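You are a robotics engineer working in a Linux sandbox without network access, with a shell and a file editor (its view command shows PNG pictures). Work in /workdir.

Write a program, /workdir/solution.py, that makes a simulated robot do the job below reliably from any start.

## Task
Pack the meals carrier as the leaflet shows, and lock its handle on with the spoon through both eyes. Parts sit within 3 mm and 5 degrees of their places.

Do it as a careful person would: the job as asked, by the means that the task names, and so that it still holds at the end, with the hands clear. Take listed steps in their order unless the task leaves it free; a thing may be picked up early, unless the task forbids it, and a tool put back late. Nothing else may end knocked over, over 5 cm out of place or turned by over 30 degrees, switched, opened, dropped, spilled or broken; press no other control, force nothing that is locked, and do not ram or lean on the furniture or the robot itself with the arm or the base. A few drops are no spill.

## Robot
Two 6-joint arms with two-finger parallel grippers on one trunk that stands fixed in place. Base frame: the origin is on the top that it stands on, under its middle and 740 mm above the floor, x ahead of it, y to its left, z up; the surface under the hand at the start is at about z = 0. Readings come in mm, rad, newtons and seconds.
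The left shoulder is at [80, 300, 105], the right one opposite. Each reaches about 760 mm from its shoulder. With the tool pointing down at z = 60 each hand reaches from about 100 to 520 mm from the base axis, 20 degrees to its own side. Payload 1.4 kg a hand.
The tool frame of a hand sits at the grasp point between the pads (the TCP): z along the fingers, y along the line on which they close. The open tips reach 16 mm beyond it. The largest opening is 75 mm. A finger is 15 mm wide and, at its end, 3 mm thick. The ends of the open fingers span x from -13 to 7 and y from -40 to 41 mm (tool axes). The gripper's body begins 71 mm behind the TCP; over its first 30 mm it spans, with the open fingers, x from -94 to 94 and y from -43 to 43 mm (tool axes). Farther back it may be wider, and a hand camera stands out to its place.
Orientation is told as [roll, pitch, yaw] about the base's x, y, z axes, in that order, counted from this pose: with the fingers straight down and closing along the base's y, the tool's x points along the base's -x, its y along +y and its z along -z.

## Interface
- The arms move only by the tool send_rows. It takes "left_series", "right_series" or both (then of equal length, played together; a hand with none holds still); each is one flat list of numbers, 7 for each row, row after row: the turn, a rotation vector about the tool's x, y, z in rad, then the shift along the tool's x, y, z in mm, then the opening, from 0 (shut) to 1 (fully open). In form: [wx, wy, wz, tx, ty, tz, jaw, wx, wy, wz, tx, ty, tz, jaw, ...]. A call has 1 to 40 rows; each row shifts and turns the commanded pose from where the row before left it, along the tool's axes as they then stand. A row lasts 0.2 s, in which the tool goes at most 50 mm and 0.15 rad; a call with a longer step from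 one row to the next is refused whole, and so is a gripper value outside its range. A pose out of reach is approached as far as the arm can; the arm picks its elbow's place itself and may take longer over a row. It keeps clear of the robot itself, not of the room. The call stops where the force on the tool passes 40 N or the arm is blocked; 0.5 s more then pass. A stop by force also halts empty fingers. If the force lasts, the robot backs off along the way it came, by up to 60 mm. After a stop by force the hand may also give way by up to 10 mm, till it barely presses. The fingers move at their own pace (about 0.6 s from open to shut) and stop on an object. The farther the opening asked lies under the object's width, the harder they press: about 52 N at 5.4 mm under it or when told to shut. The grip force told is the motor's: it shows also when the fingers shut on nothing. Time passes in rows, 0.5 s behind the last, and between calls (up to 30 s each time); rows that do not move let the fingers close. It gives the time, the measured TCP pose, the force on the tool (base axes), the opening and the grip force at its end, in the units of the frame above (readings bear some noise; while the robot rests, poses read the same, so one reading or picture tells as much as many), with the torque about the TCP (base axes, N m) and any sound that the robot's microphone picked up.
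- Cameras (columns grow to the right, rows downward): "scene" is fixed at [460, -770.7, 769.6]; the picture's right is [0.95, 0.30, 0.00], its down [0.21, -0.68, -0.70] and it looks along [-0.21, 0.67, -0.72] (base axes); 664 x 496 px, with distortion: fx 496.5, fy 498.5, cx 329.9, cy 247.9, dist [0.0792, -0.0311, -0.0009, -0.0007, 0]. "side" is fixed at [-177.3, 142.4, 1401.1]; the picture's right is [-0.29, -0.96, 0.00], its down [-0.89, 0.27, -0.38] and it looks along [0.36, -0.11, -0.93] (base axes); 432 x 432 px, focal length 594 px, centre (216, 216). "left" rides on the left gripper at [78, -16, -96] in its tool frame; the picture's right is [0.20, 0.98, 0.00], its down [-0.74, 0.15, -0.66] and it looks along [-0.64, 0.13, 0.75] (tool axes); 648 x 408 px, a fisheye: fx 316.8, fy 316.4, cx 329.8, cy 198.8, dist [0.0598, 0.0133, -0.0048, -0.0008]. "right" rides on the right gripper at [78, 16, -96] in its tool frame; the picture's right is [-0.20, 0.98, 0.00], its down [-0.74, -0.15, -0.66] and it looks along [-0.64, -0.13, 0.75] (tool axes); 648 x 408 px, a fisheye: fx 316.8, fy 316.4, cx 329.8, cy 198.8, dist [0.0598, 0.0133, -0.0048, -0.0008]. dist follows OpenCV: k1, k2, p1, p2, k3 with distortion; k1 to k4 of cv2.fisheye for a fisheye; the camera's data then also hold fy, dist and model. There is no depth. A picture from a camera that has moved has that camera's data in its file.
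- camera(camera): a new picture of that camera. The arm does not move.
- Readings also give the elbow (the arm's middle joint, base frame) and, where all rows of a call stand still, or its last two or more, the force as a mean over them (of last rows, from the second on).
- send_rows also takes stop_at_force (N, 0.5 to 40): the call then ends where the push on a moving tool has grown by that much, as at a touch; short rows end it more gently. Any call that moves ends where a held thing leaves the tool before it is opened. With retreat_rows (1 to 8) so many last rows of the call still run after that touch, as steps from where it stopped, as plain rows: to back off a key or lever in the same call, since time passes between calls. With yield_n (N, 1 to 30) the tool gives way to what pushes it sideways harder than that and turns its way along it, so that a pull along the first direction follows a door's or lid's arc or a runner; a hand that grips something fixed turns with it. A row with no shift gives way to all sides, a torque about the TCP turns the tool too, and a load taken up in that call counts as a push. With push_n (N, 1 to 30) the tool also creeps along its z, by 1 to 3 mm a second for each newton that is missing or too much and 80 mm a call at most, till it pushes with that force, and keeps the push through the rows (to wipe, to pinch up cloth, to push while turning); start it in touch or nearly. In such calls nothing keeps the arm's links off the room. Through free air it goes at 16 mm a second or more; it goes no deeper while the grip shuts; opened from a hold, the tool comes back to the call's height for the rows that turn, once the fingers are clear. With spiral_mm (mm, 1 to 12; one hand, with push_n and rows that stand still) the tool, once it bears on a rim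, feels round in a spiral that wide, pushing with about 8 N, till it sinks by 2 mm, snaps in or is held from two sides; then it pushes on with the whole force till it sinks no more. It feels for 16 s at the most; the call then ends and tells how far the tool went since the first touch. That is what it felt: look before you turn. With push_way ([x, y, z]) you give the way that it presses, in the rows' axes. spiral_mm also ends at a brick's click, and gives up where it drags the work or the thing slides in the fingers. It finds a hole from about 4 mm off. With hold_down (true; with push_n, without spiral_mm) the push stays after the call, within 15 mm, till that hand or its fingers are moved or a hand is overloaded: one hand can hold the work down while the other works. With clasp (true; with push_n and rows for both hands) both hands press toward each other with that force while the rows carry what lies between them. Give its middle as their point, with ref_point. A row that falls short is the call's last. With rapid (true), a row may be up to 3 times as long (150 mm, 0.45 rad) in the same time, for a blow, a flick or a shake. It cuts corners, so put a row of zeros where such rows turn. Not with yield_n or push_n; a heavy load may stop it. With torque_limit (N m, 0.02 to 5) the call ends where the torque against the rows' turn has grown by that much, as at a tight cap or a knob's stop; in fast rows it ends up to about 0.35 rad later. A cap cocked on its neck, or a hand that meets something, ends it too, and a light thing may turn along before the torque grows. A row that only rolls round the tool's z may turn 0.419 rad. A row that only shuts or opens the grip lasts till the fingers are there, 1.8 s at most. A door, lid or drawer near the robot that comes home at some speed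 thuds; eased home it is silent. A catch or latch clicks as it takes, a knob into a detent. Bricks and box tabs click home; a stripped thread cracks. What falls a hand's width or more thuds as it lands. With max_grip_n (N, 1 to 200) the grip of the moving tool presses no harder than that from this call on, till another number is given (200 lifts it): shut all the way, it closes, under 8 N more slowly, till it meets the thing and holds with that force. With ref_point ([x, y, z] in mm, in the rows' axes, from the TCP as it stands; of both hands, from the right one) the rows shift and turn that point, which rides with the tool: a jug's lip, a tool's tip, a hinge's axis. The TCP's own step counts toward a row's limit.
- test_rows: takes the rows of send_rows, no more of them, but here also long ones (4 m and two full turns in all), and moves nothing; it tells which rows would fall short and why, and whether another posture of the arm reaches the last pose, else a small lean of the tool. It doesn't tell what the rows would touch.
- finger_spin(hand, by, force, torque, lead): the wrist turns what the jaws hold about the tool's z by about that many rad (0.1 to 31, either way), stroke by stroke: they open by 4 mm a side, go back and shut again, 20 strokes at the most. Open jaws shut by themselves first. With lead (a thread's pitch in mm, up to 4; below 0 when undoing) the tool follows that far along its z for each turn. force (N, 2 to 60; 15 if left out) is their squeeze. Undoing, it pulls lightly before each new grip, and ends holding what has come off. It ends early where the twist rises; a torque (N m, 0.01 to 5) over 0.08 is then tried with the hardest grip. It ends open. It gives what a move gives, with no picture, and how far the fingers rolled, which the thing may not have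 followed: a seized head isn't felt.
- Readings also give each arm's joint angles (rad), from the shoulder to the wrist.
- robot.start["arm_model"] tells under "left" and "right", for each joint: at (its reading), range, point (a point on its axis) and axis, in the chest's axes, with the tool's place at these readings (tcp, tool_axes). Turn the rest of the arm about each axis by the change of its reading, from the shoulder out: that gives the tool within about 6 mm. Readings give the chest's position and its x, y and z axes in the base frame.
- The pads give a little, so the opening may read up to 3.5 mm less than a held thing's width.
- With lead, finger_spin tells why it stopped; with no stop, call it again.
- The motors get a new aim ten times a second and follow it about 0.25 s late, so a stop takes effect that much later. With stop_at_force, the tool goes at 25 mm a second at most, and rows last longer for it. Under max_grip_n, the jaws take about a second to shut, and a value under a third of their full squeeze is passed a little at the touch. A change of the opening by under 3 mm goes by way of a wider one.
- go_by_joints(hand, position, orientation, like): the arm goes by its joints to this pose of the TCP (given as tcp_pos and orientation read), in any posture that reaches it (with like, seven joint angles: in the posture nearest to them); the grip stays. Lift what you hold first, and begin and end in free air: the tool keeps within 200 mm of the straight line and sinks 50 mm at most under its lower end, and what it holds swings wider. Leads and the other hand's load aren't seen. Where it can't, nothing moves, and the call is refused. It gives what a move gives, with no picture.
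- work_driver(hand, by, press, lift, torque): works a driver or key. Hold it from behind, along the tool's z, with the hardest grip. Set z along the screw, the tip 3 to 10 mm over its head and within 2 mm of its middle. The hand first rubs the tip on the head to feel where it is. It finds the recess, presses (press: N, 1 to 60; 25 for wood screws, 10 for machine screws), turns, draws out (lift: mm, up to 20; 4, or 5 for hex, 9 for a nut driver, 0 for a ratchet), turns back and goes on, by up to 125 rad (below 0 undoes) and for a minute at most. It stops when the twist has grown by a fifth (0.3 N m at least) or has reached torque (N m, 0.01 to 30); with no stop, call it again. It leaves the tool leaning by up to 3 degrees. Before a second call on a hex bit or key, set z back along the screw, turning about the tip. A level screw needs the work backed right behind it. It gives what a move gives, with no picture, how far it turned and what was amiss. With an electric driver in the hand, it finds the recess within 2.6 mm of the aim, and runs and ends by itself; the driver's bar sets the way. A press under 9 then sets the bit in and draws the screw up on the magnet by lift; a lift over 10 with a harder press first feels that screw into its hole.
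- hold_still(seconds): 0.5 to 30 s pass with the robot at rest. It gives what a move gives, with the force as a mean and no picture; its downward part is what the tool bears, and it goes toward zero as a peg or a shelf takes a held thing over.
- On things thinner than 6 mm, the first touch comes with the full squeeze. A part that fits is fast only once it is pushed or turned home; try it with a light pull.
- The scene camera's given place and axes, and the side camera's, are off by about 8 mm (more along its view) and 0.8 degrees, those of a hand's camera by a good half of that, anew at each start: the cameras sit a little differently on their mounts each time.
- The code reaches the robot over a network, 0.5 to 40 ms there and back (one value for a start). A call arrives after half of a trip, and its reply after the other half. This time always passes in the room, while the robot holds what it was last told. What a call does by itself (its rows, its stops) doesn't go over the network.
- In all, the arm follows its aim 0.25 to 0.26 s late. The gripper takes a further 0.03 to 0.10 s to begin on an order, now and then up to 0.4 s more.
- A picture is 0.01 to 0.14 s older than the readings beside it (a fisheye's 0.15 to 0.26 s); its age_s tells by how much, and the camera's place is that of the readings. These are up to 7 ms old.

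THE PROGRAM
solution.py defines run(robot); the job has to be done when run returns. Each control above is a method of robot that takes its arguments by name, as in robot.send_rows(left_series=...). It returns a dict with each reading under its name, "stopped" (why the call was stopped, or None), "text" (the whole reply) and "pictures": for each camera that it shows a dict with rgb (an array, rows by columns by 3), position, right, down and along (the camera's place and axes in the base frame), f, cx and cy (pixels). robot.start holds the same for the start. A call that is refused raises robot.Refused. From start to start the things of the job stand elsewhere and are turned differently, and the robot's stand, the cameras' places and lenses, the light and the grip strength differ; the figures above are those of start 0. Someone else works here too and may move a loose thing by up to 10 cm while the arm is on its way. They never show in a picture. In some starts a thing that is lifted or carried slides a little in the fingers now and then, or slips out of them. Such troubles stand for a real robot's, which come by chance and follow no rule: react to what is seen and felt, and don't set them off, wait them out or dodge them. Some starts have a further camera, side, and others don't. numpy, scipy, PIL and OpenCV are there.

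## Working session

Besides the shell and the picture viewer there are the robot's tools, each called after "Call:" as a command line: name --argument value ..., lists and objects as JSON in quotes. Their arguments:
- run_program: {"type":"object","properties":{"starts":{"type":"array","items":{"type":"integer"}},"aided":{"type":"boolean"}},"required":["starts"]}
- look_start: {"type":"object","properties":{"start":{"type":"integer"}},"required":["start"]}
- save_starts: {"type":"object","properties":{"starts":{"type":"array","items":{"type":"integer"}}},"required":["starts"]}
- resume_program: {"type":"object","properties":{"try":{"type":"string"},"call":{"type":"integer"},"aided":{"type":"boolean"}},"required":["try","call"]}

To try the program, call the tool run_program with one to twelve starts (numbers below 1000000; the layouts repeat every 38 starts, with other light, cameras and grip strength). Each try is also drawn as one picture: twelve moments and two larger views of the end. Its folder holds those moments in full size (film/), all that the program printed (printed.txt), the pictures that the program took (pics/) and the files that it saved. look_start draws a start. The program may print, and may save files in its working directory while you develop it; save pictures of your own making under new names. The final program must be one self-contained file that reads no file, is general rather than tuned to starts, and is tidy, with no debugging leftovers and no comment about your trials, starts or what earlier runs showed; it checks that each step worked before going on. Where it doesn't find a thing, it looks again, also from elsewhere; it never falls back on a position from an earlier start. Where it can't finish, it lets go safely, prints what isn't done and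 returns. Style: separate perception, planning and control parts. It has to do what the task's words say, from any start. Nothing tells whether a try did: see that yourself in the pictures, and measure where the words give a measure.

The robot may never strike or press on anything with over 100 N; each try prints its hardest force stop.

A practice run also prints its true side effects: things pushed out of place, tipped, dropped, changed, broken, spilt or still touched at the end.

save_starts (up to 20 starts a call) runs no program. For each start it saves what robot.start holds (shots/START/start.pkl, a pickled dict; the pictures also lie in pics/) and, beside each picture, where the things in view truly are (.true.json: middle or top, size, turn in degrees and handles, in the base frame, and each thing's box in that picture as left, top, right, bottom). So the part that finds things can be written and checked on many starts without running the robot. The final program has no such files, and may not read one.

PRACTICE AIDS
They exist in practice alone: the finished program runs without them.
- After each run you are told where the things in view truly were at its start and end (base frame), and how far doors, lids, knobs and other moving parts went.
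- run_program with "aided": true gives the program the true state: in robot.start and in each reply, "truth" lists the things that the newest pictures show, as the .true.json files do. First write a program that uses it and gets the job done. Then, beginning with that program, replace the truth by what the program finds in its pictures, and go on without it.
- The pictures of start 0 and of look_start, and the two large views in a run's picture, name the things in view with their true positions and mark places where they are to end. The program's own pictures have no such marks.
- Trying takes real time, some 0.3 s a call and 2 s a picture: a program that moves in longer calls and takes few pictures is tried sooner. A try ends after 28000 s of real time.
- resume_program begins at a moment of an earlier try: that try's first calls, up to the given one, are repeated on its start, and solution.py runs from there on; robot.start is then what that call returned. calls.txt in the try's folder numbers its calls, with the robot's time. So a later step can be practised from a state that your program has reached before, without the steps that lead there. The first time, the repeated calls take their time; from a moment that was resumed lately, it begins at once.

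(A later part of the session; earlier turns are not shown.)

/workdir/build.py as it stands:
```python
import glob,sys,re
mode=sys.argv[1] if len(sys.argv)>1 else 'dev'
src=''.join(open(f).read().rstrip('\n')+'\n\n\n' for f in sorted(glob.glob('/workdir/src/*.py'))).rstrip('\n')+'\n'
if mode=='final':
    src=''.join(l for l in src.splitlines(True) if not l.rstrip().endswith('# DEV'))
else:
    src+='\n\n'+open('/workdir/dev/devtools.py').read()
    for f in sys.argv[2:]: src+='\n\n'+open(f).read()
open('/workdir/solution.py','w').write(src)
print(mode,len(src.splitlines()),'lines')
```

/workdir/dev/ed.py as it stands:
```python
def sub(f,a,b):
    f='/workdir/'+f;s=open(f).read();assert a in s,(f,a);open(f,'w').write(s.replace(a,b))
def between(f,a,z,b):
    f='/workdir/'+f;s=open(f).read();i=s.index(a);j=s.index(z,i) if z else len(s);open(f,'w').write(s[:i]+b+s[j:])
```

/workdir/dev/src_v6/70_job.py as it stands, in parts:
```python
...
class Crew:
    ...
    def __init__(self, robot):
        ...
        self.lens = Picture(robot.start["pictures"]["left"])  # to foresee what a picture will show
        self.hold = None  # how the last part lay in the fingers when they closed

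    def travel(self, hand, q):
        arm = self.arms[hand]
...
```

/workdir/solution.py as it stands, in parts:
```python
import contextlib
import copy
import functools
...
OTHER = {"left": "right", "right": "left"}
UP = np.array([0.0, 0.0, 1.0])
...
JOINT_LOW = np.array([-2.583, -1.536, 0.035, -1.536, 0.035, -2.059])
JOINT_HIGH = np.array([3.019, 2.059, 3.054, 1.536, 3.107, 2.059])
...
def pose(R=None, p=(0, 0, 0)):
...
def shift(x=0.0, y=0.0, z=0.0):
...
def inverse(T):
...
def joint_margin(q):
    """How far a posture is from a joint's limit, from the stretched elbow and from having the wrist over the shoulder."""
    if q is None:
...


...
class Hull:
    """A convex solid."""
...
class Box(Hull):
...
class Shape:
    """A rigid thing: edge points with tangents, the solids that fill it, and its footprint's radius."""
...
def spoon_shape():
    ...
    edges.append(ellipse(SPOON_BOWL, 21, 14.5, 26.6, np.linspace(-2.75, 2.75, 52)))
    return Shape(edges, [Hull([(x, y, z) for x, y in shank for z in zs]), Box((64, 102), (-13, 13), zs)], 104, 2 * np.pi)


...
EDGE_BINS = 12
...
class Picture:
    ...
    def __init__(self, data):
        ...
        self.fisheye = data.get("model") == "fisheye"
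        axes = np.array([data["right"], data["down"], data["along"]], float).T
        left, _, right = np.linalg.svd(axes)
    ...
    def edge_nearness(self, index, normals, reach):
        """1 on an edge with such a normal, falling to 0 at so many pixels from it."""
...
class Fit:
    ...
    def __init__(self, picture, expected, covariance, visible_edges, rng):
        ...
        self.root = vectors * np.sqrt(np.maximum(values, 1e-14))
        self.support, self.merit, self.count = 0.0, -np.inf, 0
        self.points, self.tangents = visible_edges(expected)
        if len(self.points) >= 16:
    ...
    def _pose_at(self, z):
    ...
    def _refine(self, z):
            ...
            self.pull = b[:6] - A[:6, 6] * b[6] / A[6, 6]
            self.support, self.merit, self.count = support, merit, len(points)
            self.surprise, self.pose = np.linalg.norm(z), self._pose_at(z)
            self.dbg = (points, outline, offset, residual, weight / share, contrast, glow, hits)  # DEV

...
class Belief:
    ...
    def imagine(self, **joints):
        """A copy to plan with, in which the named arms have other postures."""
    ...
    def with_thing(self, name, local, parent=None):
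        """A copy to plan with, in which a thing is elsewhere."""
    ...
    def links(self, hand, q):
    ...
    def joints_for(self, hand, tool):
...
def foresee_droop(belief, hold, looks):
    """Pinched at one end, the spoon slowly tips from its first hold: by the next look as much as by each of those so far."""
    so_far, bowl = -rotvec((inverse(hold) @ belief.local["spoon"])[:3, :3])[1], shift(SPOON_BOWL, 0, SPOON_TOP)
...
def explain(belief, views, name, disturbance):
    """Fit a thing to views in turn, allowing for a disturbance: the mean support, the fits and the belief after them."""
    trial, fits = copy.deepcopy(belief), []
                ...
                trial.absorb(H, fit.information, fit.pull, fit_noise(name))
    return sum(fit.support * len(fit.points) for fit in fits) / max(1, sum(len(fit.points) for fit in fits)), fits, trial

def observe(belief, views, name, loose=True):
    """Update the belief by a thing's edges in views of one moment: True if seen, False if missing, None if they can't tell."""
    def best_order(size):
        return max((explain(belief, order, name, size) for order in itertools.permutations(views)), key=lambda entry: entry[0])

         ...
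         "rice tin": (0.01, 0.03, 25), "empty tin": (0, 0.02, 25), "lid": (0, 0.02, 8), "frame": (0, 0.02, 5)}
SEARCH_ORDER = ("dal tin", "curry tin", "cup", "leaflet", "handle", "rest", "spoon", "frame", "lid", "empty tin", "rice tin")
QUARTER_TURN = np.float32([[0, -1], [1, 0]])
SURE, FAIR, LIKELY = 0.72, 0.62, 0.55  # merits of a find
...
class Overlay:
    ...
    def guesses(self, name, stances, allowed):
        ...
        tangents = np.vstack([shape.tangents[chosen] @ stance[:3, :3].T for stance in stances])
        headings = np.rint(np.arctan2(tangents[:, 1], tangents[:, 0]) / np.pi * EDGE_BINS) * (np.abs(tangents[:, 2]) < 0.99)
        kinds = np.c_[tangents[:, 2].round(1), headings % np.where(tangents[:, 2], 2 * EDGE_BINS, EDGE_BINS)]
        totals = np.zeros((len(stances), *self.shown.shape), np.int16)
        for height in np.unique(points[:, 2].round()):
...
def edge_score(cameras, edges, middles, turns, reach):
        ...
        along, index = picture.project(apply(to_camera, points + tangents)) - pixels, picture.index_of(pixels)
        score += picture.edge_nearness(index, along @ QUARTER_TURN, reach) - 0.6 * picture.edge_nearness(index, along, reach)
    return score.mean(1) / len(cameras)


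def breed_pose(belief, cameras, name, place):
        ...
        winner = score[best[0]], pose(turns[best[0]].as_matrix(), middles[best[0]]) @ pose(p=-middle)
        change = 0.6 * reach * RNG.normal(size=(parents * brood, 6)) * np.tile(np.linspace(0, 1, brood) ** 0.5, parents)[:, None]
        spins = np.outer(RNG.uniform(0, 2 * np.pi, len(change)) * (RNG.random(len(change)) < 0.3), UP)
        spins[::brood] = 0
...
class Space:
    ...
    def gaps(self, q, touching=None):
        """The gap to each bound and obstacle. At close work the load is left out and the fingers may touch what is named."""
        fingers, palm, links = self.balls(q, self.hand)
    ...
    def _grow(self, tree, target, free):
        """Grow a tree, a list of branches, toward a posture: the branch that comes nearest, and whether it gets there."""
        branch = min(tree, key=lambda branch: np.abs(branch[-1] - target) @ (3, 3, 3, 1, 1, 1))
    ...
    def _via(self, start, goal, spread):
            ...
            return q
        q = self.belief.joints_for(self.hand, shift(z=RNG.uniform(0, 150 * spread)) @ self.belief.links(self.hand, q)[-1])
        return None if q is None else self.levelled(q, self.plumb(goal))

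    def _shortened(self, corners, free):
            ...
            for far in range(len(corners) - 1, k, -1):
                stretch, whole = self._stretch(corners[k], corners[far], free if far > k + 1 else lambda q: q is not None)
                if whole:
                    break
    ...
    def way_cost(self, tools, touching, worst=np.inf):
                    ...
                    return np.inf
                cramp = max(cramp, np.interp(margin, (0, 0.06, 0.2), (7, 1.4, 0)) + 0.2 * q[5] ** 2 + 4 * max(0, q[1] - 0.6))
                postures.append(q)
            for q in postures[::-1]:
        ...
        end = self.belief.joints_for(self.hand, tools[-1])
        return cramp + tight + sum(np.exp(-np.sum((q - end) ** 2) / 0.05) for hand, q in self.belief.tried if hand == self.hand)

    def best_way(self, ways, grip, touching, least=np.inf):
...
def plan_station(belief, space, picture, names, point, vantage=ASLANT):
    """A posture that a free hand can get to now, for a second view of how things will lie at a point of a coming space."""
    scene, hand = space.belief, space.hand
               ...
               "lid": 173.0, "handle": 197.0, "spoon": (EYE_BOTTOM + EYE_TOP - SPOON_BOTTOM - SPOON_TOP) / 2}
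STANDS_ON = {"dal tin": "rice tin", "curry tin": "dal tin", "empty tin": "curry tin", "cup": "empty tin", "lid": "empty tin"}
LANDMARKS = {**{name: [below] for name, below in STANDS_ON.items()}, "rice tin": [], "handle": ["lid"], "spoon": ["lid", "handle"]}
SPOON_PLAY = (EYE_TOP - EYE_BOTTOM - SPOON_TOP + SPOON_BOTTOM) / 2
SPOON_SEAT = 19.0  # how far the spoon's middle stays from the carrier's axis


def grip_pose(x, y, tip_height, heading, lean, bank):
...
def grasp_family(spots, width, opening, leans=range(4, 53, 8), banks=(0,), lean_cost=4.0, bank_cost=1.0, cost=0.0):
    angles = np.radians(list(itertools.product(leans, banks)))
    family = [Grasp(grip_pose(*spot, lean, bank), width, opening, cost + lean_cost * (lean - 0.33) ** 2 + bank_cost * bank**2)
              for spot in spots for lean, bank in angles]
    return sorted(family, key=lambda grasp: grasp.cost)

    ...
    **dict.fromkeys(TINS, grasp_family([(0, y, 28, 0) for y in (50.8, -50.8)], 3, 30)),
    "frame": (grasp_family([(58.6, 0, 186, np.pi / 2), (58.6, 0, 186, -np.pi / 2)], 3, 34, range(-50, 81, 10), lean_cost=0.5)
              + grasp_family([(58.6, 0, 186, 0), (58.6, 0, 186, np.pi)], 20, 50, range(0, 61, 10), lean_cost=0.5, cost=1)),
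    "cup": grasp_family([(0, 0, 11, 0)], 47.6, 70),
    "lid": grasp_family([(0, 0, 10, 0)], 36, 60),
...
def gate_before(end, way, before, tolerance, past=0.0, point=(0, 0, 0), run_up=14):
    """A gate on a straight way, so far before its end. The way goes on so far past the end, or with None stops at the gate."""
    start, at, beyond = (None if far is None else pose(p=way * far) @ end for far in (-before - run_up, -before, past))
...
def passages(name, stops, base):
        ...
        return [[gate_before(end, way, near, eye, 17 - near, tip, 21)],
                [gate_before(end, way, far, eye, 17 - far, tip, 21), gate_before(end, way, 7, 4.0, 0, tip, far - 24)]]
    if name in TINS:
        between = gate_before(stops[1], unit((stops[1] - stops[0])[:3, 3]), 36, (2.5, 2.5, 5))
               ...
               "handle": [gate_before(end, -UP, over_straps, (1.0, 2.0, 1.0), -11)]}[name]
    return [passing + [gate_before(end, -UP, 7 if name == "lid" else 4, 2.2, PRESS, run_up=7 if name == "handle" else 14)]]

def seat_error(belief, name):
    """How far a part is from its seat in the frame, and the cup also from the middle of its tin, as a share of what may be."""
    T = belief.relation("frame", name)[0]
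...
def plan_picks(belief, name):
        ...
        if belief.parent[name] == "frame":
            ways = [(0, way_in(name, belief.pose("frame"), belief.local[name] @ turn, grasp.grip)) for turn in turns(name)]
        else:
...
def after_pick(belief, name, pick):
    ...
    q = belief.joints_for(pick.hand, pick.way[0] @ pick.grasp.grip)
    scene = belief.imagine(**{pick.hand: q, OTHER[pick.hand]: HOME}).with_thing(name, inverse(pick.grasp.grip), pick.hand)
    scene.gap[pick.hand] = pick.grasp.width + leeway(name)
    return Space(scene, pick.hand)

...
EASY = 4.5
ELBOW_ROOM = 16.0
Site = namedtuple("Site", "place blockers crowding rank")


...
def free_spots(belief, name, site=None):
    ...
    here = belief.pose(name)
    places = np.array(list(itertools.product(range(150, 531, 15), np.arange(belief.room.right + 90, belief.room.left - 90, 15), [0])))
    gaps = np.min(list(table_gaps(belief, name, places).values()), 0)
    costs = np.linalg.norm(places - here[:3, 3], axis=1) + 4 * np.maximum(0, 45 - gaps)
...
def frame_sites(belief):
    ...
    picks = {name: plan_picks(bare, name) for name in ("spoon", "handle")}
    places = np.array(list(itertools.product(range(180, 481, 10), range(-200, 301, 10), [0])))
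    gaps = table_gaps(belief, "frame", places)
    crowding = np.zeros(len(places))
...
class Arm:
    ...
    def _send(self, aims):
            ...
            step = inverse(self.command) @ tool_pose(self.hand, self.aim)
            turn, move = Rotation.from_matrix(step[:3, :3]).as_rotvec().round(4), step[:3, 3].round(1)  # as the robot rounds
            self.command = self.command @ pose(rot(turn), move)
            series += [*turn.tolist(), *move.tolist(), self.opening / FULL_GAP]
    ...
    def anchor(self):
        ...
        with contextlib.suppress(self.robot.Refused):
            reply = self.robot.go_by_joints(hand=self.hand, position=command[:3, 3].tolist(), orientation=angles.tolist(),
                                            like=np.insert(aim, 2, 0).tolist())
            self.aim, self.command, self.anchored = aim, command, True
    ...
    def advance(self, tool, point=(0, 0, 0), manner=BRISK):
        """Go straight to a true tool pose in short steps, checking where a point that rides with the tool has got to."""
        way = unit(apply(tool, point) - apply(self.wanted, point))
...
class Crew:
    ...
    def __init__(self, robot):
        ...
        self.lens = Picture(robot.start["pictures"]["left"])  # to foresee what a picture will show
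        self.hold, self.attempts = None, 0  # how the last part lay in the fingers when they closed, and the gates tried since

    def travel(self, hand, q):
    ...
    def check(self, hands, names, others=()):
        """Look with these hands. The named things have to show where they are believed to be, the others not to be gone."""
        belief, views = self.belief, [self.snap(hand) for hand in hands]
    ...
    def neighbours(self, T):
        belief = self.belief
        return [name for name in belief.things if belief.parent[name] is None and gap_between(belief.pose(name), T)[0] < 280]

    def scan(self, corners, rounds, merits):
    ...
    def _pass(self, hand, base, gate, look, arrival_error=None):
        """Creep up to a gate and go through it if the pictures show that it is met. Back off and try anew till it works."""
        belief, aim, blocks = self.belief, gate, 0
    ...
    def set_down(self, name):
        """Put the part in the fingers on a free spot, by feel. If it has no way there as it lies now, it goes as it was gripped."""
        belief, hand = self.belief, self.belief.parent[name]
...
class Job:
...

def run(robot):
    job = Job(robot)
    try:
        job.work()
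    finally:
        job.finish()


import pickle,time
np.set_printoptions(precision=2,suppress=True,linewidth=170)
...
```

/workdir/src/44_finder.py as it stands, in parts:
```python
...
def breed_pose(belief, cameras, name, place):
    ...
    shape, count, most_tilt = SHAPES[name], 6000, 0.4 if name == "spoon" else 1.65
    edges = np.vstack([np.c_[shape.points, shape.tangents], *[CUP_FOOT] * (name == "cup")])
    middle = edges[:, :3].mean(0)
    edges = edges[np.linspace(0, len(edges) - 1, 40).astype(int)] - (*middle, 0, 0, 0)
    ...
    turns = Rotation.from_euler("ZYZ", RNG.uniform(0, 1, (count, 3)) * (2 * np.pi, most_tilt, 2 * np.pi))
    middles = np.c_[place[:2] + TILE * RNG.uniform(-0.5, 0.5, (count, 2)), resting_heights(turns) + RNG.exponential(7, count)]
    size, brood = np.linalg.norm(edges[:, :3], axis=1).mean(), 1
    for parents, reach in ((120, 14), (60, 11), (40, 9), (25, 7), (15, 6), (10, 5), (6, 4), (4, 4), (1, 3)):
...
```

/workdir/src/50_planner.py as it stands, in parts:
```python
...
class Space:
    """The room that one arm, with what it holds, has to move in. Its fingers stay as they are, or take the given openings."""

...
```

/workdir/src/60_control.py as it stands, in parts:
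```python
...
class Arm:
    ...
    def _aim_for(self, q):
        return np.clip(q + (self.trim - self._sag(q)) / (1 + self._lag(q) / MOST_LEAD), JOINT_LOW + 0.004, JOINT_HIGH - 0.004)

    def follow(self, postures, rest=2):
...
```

View /workdir/dev/leaf.png

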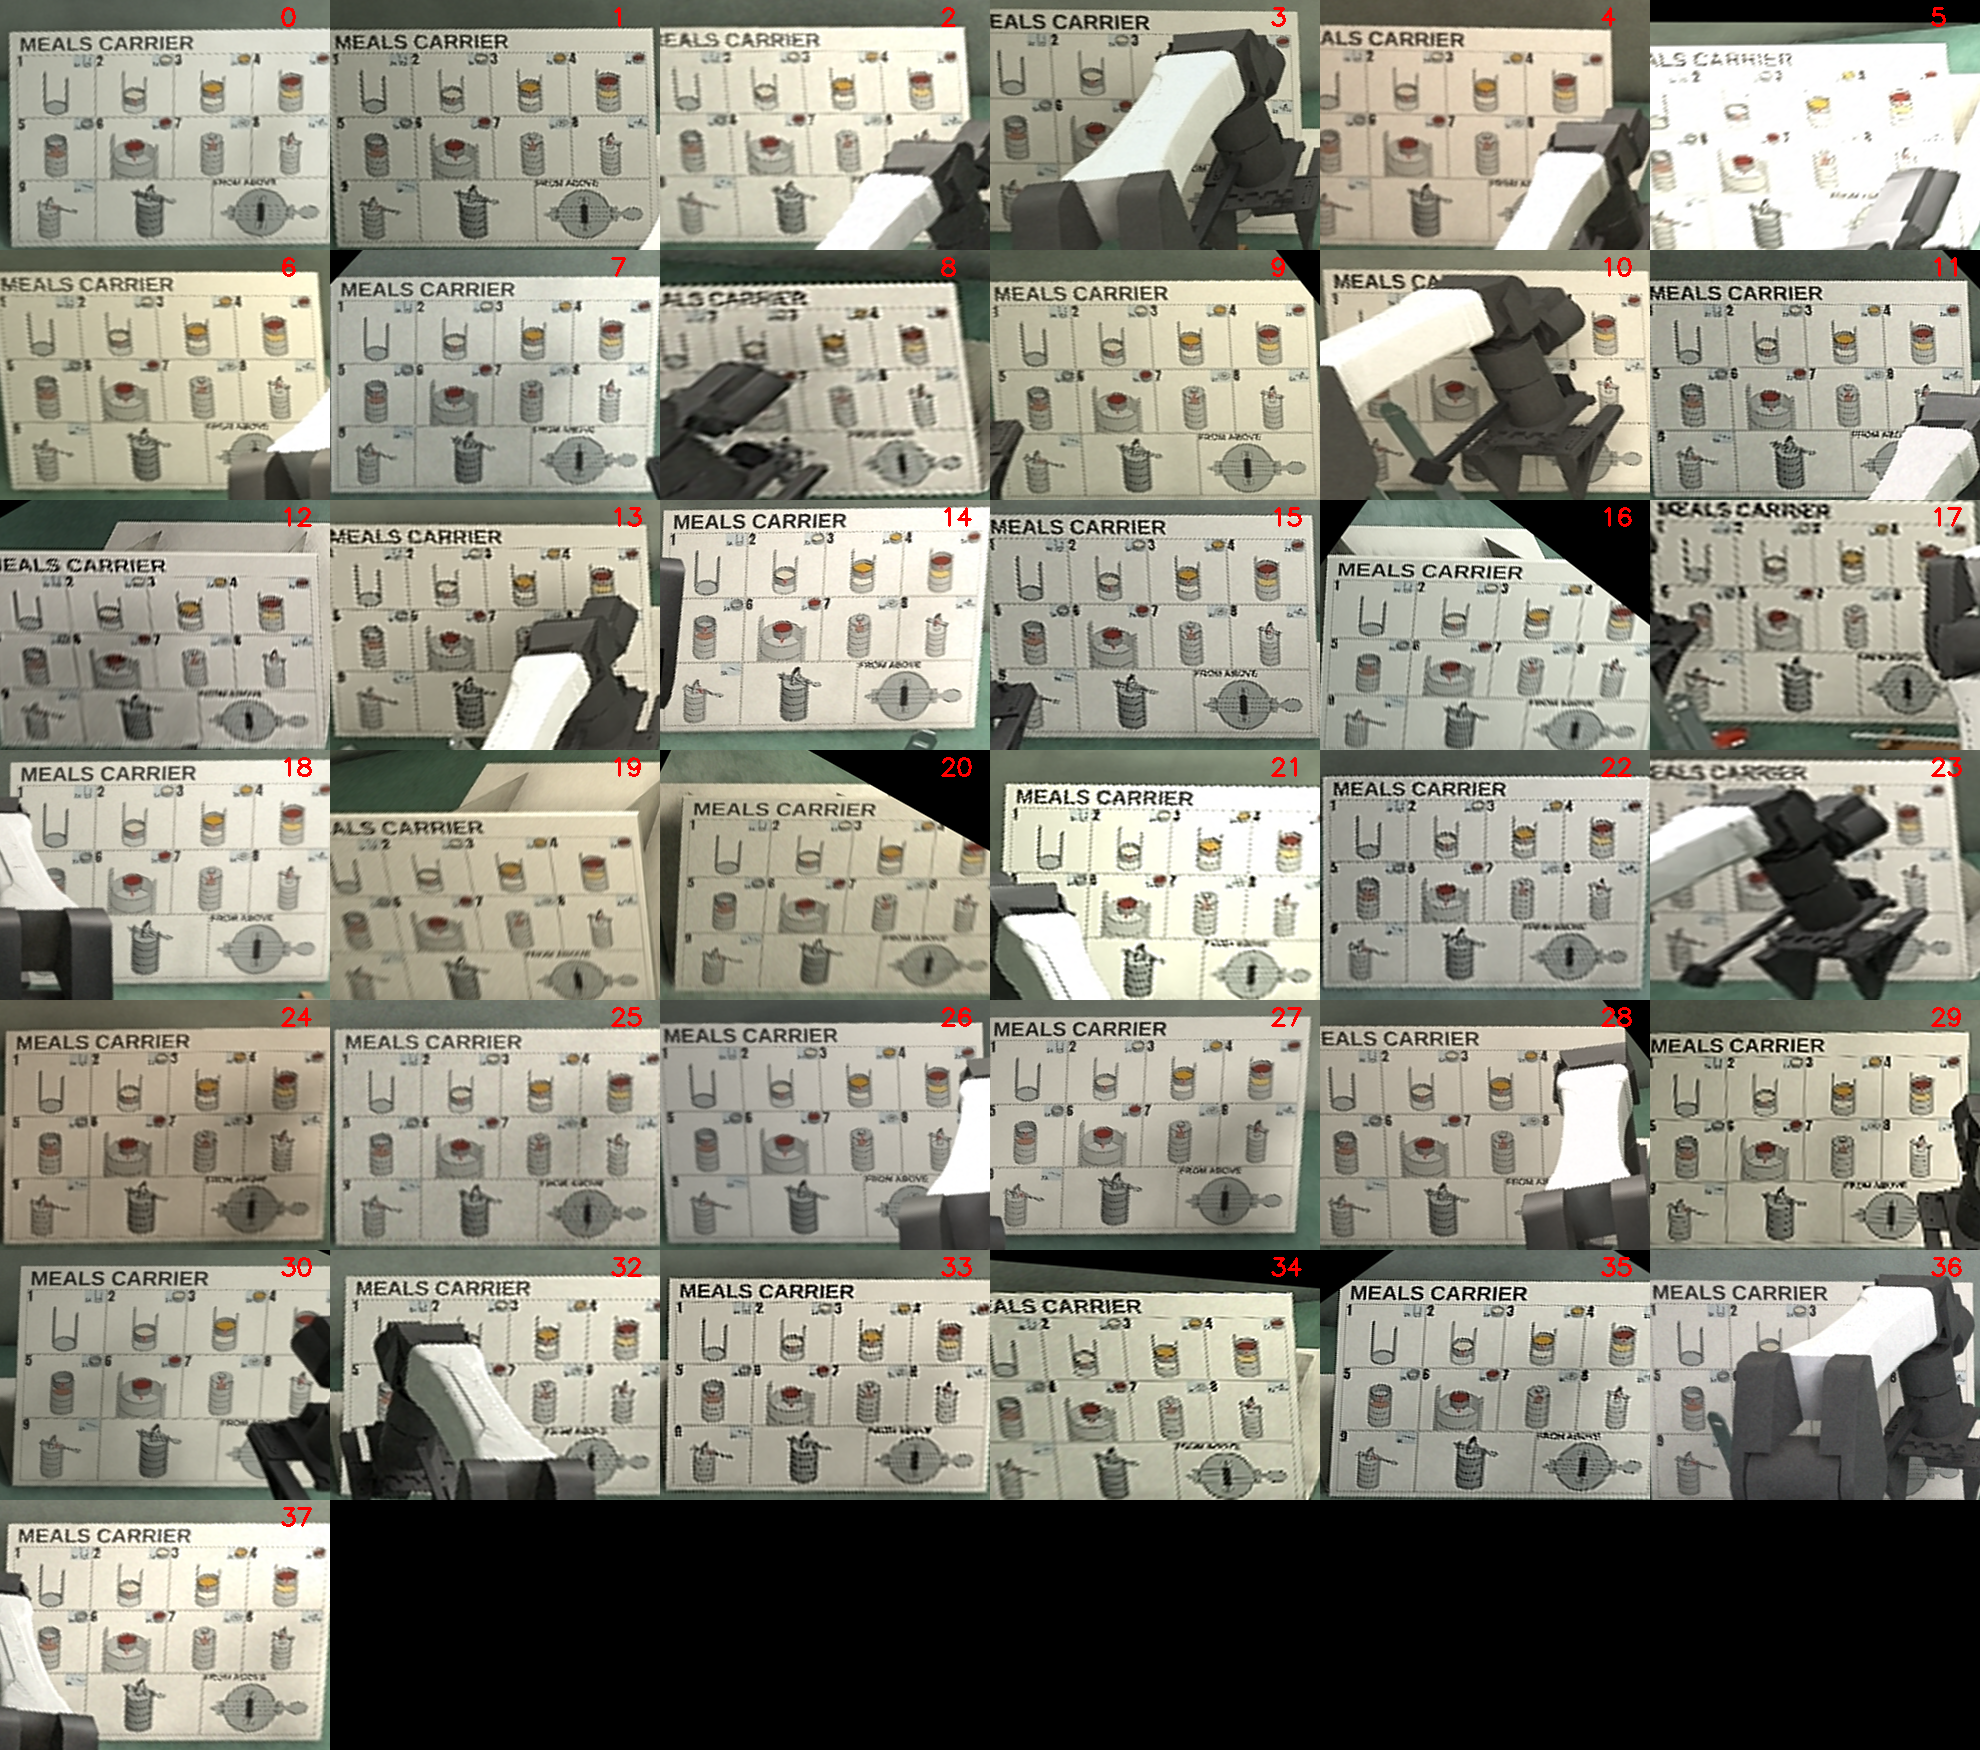

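```bash
cd /workdir && export OMP_NUM_THREADS=1 OPENBLAS_NUM_THREADS=1; python - <<'E'
exec(open('/workdir/dev/ed.py').read())
G,M,P,B,S,F,PL,GR,L,C,J=['src/'+n+'.py' for n in '10_geometry 20_models 30_pictures 40_belief 42_sight 44_finder 50_planner 52_grasps 54_layout 60_control 70_job'.split()]
sub(G,'import contextlib\n','''"""Packs the meals carrier as its leaflet shows, and locks the handle on with the spoon.

The leaflet's order, into the frame: rice, dal, curry, the empty tin, the pickle cup in its middle,
the lid, the handle, and the spoon through both eyes.

Perception  Edge models of the parts are fitted to the hand cameras' pictures. One Kalman filter holds
            the parts' poses together with the errors of the soft arms and of the cameras' mounts.
Planning    Chooses where the frame stands, the hand and the grasp for each part, free paths, and the
            places from which the idle hand watches the working one.
Control     Goes into tight places in short, checked steps, and only when the pictures show that it is
            in line. After a setback it backs out, looks again and goes on from what it sees.
"""

import contextlib
''')
sub(G,'"""How far a posture is from a joint\'s limit, from the stretched elbow and from having the wrist over the shoulder."""','"""How far a posture is from a joint\'s limit, a stretched elbow or a wrist right over the shoulder."""')
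sub(M,'''    return Shape(edges, [Hull([(x, y, z) for x, y in shank for z in zs]), Box((64, 102), (-13, 13), zs)], 104, 2 * np.pi)''','''    solids = [Hull([(x, y, z) for x, y in shank for z in zs]), Box((64, 102), (-13, 13), zs)]
    return Shape(edges, solids, 104, 2 * np.pi)''')
between(P,'        axes = np.array([data["right"]','        mix =','')
sub(P,'self.support, self.merit, self.count = 0.0, -np.inf, 0\n','self.support, self.merit = 0.0, -np.inf  # the share of edge points that are met, and that less the surprise\n        self.count = 0  # DEV\n')
sub(P,'''            self.support, self.merit, self.count = support, merit, len(points)
            self.surprise, self.pose = np.linalg.norm(z), self._pose_at(z)
''','''            self.support, self.merit = support, merit
            self.surprise, self.pose, self.count = np.linalg.norm(z), self._pose_at(z), len(points)  # DEV
''')
sub(S,'"""Pinched at one end, the spoon slowly tips from its first hold: by the next look as much as by each of those so far."""','"""Pinched at one end, the spoon slowly tips from its first hold. Expect it to go on at that rate."""')
sub(S,'"""Fit a thing to views in turn, allowing for a disturbance: the mean support, the fits and the belief after them."""','"""Fit a thing to views in turn, allowing for a disturbance: the mean support, the fits and the new belief."""')
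sub(S,'''    return sum(fit.support * len(fit.points) for fit in fits) / max(1, sum(len(fit.points) for fit in fits)), fits, trial''','''    counts = [len(fit.points) for fit in fits]
    return np.dot([fit.support for fit in fits], counts) / max(1, sum(counts)), fits, trial''')
sub(S,'''"""Update the belief by a thing's edges in views of one moment: True if seen, False if missing, None if they can't tell."""''','''"""Update the belief by views of one moment: True if the thing is seen, False if missing, None if unclear."""''')
sub(S,'''        return max((explain(belief, order, name, size) for order in itertools.permutations(views)), key=lambda entry: entry[0])''','''        explanations = (explain(belief, order, name, size) for order in itertools.permutations(views))
        return max(explanations, key=lambda entry: entry[0])''')
sub(F,'"rest", "spoon", "frame", "lid", "empty tin", "rice tin")','"rest", "spoon",\n                "frame", "lid", "empty tin", "rice tin")')
sub(F,'''        headings = np.rint(np.arctan2(tangents[:, 1], tangents[:, 0]) / np.pi * EDGE_BINS) * (np.abs(tangents[:, 2]) < 0.99)
''','''        headings = np.rint(np.arctan2(tangents[:, 1], tangents[:, 0]) / np.pi * EDGE_BINS)
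        headings[np.abs(tangents[:, 2]) >= 0.99] = 0
''')
sub(F,'''        score += picture.edge_nearness(index, along @ QUARTER_TURN, reach) - 0.6 * picture.edge_nearness(index, along, reach)
''','''        score += picture.edge_nearness(index, along @ QUARTER_TURN, reach)
        score -= 0.6 * picture.edge_nearness(index, along, reach)
''')
sub(F,'''    middles = np.c_[place[:2] + TILE * RNG.uniform(-0.5, 0.5, (count, 2)), resting_heights(turns) + RNG.exponential(7, count)]
''','''    heights = resting_heights(turns) + RNG.exponential(7, count)
    middles = np.c_[place[:2] + TILE * RNG.uniform(-0.5, 0.5, (count, 2)), heights]
''')
sub(F,'''        change = 0.6 * reach * RNG.normal(size=(parents * brood, 6)) * np.tile(np.linspace(0, 1, brood) ** 0.5, parents)[:, None]
''','''        scatter = 0.6 * reach * np.tile(np.linspace(0, 1, brood) ** 0.5, parents)
        change = scatter[:, None] * RNG.normal(size=(len(scatter), 6))
''')
sub(F,'''    edges = np.vstack([np.c_[shape.points, shape.tangents], *[CUP_FOOT] * (name == "cup")])
''','''    edges = np.c_[shape.points, shape.tangents]
    if name == "cup":
        edges = np.vstack([edges, CUP_FOOT])
''')
sub(PL,'''"""The room that one arm, with what it holds, has to move in. Its fingers stay as they are, or take the given openings."""''','''"""The room that one arm and its load have to move in, with the fingers as they are or at the given openings."""''')
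sub(PL,'''"""The gap to each bound and obstacle. At close work the load is left out and the fingers may touch what is named."""''','''"""The gap to each bound and obstacle. At close work the load is left out, and the fingers may be touching."""''')
sub(PL,'''"""Grow a tree, a list of branches, toward a posture: the branch that comes nearest, and whether it gets there."""''','''"""Grow a list of branches toward a posture: the one that comes nearest, and whether it gets there."""''')
sub(PL,'''        q = self.belief.joints_for(self.hand, shift(z=RNG.uniform(0, 150 * spread)) @ self.belief.links(self.hand, q)[-1])
''','''        raised = shift(z=RNG.uniform(0, 150 * spread)) @ self.belief.links(self.hand, q)[-1]
        q = self.belief.joints_for(self.hand, raised)
''')
sub(PL,'''                stretch, whole = self._stretch(corners[k], corners[far], free if far > k + 1 else lambda q: q is not None)
''','''                allowed = free if far > k + 1 else lambda q: q is not None
                stretch, whole = self._stretch(corners[k], corners[far], allowed)
''')
sub(PL,'''                cramp = max(cramp, np.interp(margin, (0, 0.06, 0.2), (7, 1.4, 0)) + 0.2 * q[5] ** 2 + 4 * max(0, q[1] - 0.6))
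''','''                strain = 0.2 * q[5] ** 2 + 4 * max(0, q[1] - 0.6)
                cramp = max(cramp, np.interp(margin, (0, 0.06, 0.2), (7, 1.4, 0)) + strain)
''')
sub(PL,'''        return cramp + tight + sum(np.exp(-np.sum((q - end) ** 2) / 0.05) for hand, q in self.belief.tried if hand == self.hand)
''','''        stale = sum(np.exp(-np.sum((q - end) ** 2) / 0.05) for hand, q in self.belief.tried if hand == self.hand)
        return cramp + tight + stale
''')
sub(PL,'''"""A posture that a free hand can get to now, for a second view of how things will lie at a point of a coming space."""''','''"""A posture that a free hand can get to now, for a second view of how things will lie at a point."""''')
sub(GR,'''"empty tin": "curry tin", "cup": "empty tin", "lid": "empty tin"}''','''"empty tin": "curry tin",
             "cup": "empty tin", "lid": "empty tin"}''')
sub(GR,'''STANDS_ON.items()}, "rice tin": [],''','''STANDS_ON.items()},
             "rice tin": [],''')
sub(GR,'''    family = [Grasp(grip_pose(*spot, lean, bank), width, opening, cost + lean_cost * (lean - 0.33) ** 2 + bank_cost * bank**2)
''','''    family = [Grasp(grip_pose(*spot, lean, bank), width, opening,
                    cost + lean_cost * (lean - 0.33) ** 2 + bank_cost * bank**2)
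''')
between(GR,'    "frame": (grasp_family(','    "cup": grasp','''    "frame": (grasp_family([(58.6, 0, 186, a) for a in (np.pi / 2, -np.pi / 2)], 3, 34, range(-50, 81, 10),
                           lean_cost=0.5)
              + grasp_family([(58.6, 0, 186, a) for a in (0, np.pi)], 20, 50, range(0, 61, 10), lean_cost=0.5, cost=1)),
''')
sub(GR,'''"""A gate on a straight way, so far before its end. The way goes on so far past the end, or with None stops at the gate."""''','''"""A gate so far before the end of a straight way, which goes on so far past the end, or with None stops there."""''')
sub(GR,'''    return [passing + [gate_before(end, -UP, 7 if name == "lid" else 4, 2.2, PRESS, run_up=7 if name == "handle" else 14)]]''','''    seating = gate_before(end, -UP, 7 if name == "lid" else 4, 2.2, PRESS, run_up=7 if name == "handle" else 14)
    return [passing + [seating]]''')
sub(GR,'''"""How far a part is from its seat in the frame, and the cup also from the middle of its tin, as a share of what may be."""''','''"""How far a part is from its seat, and the cup also from the middle of its tin, as a share of what may be."""''')
sub(GR,'''            ways = [(0, way_in(name, belief.pose("frame"), belief.local[name] @ turn, grasp.grip)) for turn in turns(name)]''','''            ends = [belief.local[name] @ turn for turn in turns(name)]
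            ways = [(0, way_in(name, belief.pose("frame"), end, grasp.grip)) for end in ends]''')
sub(GR,'''    scene = belief.imagine(**{pick.hand: q, OTHER[pick.hand]: HOME}).with_thing(name, inverse(pick.grasp.grip), pick.hand)
''','''    scene = belief.imagine(**{pick.hand: q, OTHER[pick.hand]: HOME})
    scene = scene.with_thing(name, inverse(pick.grasp.grip), pick.hand)
''')
sub(GR,'''SPOON_SEAT = 19.0  # how far the spoon's middle stays from the carrier's axis
''','''SPOON_SEAT = 19.0  # how far the spoon's middle stays from the carrier's axis
SPOON_RUN_ON = 0.7  # how far the trailing arm takes it on while it is let go
''')
sub(GR,'''                [gate_before(end, way, far, eye, 17 - far, tip, 21), gate_before(end, way, 7, 4.0, 0, tip, far - 24)]]''','''                [gate_before(end, way, far, eye, 17 - far, tip, 21),
                 gate_before(end, way, 7, 4.0, -SPOON_RUN_ON, tip, far - 24)]]''')
sub(L,'''    places = np.array(list(itertools.product(range(150, 531, 15), np.arange(belief.room.right + 90, belief.room.left - 90, 15), [0])))
''','''    places = grid(np.array([(150, belief.room.right + 90), (531, belief.room.left - 90)]), 15).reshape(-1, 3)
''')
sub(L,'''    places = np.array(list(itertools.product(range(180, 481, 10), range(-200, 301, 10), [0])))
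''','''    places = grid(SHARED_REACH, 10).reshape(-1, 3)
''')
sub(L,'ELBOW_ROOM = 16.0\n','ELBOW_ROOM = 16.0\nSHARED_REACH = np.array([(180, -200), (481, 301)])  # corners of where both hands can work\n')
sub(C,'''            turn, move = Rotation.from_matrix(step[:3, :3]).as_rotvec().round(4), step[:3, 3].round(1)  # as the robot rounds
''','''            # Rounded as the robot rounds them, so that the commanded pose stays known.
            turn, move = Rotation.from_matrix(step[:3, :3]).as_rotvec().round(4), step[:3, 3].round(1)
''')
sub(C,'''position=command[:3, 3].tolist(), orientation=angles.tolist(),
                                            like=''','''position=command[:3, 3].tolist(),
                                            orientation=angles.tolist(), like=''')
sub(C,'''        return np.clip(q + (self.trim - self._sag(q)) / (1 + self._lag(q) / MOST_LEAD), JOINT_LOW + 0.004, JOINT_HIGH - 0.004)
''','''        lead = (self.trim - self._sag(q)) / (1 + self._lag(q) / MOST_LEAD)
        return np.clip(q + lead, JOINT_LOW + 0.004, JOINT_HIGH - 0.004)
''')
sub(C,'''"""Go straight to a true tool pose in short steps, checking where a point that rides with the tool has got to."""''','''"""Go straight to a true tool pose in short steps, checking where a point on the tool has got to."""''')
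sub(J,'''        self.hold, self.attempts = None, 0  # how the last part lay in the fingers when they closed, and the gates tried since
''','''        self.hold = None  # how the last part lay in the fingers when they closed
        self.attempts = 0  # at gates, since then
''')
sub(J,'''"""Look with these hands. The named things have to show where they are believed to be, the others not to be gone."""''','''"""Look with these hands. The named things have to show where they should be, the others not to be gone."""''')
sub(J,'''        return [name for name in belief.things if belief.parent[name] is None and gap_between''','''        return [name for name in belief.things
                if belief.parent[name] is None and gap_between''')
sub(J,'''"""Creep up to a gate and go through it if the pictures show that it is met. Back off and try anew till it works."""''','''"""Creep up to a gate and go through it if the pictures show that it is met; else back off and try anew."""''')
sub(J,'''"""Put the part in the fingers on a free spot, by feel. If it has no way there as it lies now, it goes as it was gripped."""''','''"""Put the held part on a free spot, by feel. If it has no way there as it lies now, it goes as gripped."""''')
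between(J,'def run(robot):',None,'''def run(robot):
    job = Job(robot)
    try:
        job.work()
    except Exception as error:  # whatever has gone wrong, the hands still have to let go and get clear
        print("Stopped by", repr(error))
        DEV.note(traceback.format_exc())  # DEV
    job.finish()
''')
E
awk 'length>120 && !/# DEV$/ {print FILENAME":"FNR":"$0}' src/*.py; cat > dev/unused.py <<'E'
import ast,re,collections
s=open('/workdir/solution.py').read();t=ast.parse(s)
names=set()
for n in ast.walk(t):
    if isinstance(n,(ast.FunctionDef,ast.ClassDef)): names.add(n.name)
    if isinstance(n,ast.Attribute) and isinstance(n.ctx,ast.Store): names.add(n.attr)
for n in t.body:
    for m in ast.walk(n) if isinstance(n,ast.Assign) else ():
        if isinstance(m,ast.Name) and isinstance(m.ctx,ast.Store): names.add(m.id)
    if isinstance(n,(ast.Import,ast.ImportFrom)): names|={a.asname or a.name for a in n.names}
used=collections.Counter(n.id if isinstance(n,ast.Name) else n.attr for n in ast.walk(t) if isinstance(n,(ast.Name,ast.Attribute)) and isinstance(n.ctx,ast.Load))
print('unused',[n for n in names if not used[n]])
for f in ast.walk(t):
    if isinstance(f,ast.FunctionDef):
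        st={m.id for m in ast.walk(f) if isinstance(m,ast.Name) and isinstance(m.ctx,ast.Store)}|{a.arg for a in f.args.args};ld={m.id for m in ast.walk(f) if isinstance(m,ast.Name) and isinstance(m.ctx,ast.Load)}
        if st-ld-{'_','self'}: print(f.name,st-ld)
import builtins,symtable
def walk(tb):
    for x in tb.get_symbols():
        if x.is_global() and x.is_referenced() and x.get_name() not in names and not hasattr(builtins,x.get_name()): print('undefined',tb.get_name(),x.get_name())
    for c in tb.get_children(): walk(c)
walk(symtable.symtable(s,'s','exec'))
E
python build.py final; python dev/unused.py; grep -n "DEV\|dev" solution.py; cat dev/replay.py | head -30
```

```text
final 2465 lines
unused ['run']
exec(open('/workdir/dev/lib.py').read())
DEV.quiet=True
def replay(r,name='spoon'):
    n=len(glob.glob(r+'/s*.pkl'));S=[pickle.load(open(r+'/s%03d.pkl'%k,'rb')) for k in range(n)]
    k=next(k for k in range(n) if S[k]['belief']['parent'].get(name) in HANDS);b=belief_of(S[k]);hold=b.local[name];looks=-1;k0=k
    BL=[int(l.split()[0]) for l in open(r+'/trace.txt') if 'BLOCKED' in l];F=[]
    DEV.fit=lambda b,v,n,f,d:F.append('%s%d:%.2f%s'%(v.hand[0],f.count,f.support,'D'*int(d))) if n==name else 0
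    while k<n:
        ks=[k,k+1] if k+1<n and S[k+1]['call']==S[k]['call']+1 else [k]
        V,_=load_views(r,ks);s=S[k];p=s['belief']['parent'].get(name)
        if p!=b.parent[name]: break
        b.track(V[0].readings)
        if k==k0: observe(b,V,name)
        elif len(ks)==1:
            if looks>=0: foresee_droop(b,hold,looks)
            looks+=1
            for m in ('lid','handle','frame',name): observe(b,V,m,loose=False)
        else:
            for m in (name,'frame'): admit_disturbance(b,m,.12)
            for m in ('frame','lid','handle'): observe(b,V,m,loose=m=='frame')
            pre=apply(b.relation('frame',name)[0],(-104,0,25.2))[2]
            observe(b,V,name)
            T=b.relation('frame',name)[0];t=S[ks[-1]]['truth'];tr=apply(inverse(true_pose(t['carrier frame'])),t['locking spoon']['centre'])
            print(k,int(s['t']),' '.join(F[-3:]),'x %.0f dx %.1f'%(abs(T[0,3]),abs(T[0,3])-abs(tr[0])),'tip y %.1f z %.1f'%tuple(apply(T,(-104,0,25.2))[1:]),'(%.1f) bowl %.1f'%(pre,apply(T,(83,0,25.2))[2]),'droop %.0f'%(-1e3*rotvec((inverse(hold)@b.local[name])[:3,:3])[1]),'BLOCKED'*any(0<x-s['t']<4 for x in BL),flush=True)
        k+=len(ks)
if __name__=='__main__':
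    for st in sys.argv[2:]: print('--',st);replay(rundir(int(sys.argv[1]),int(st)))
```

```bash
cd /workdir && python build.py dev && df -h /workdir | tail -1 && du -sh runs
```

```text
dev 2573 lines
/dev/vda        252G  8.0G   74G  10% /
6.3G	runs
```

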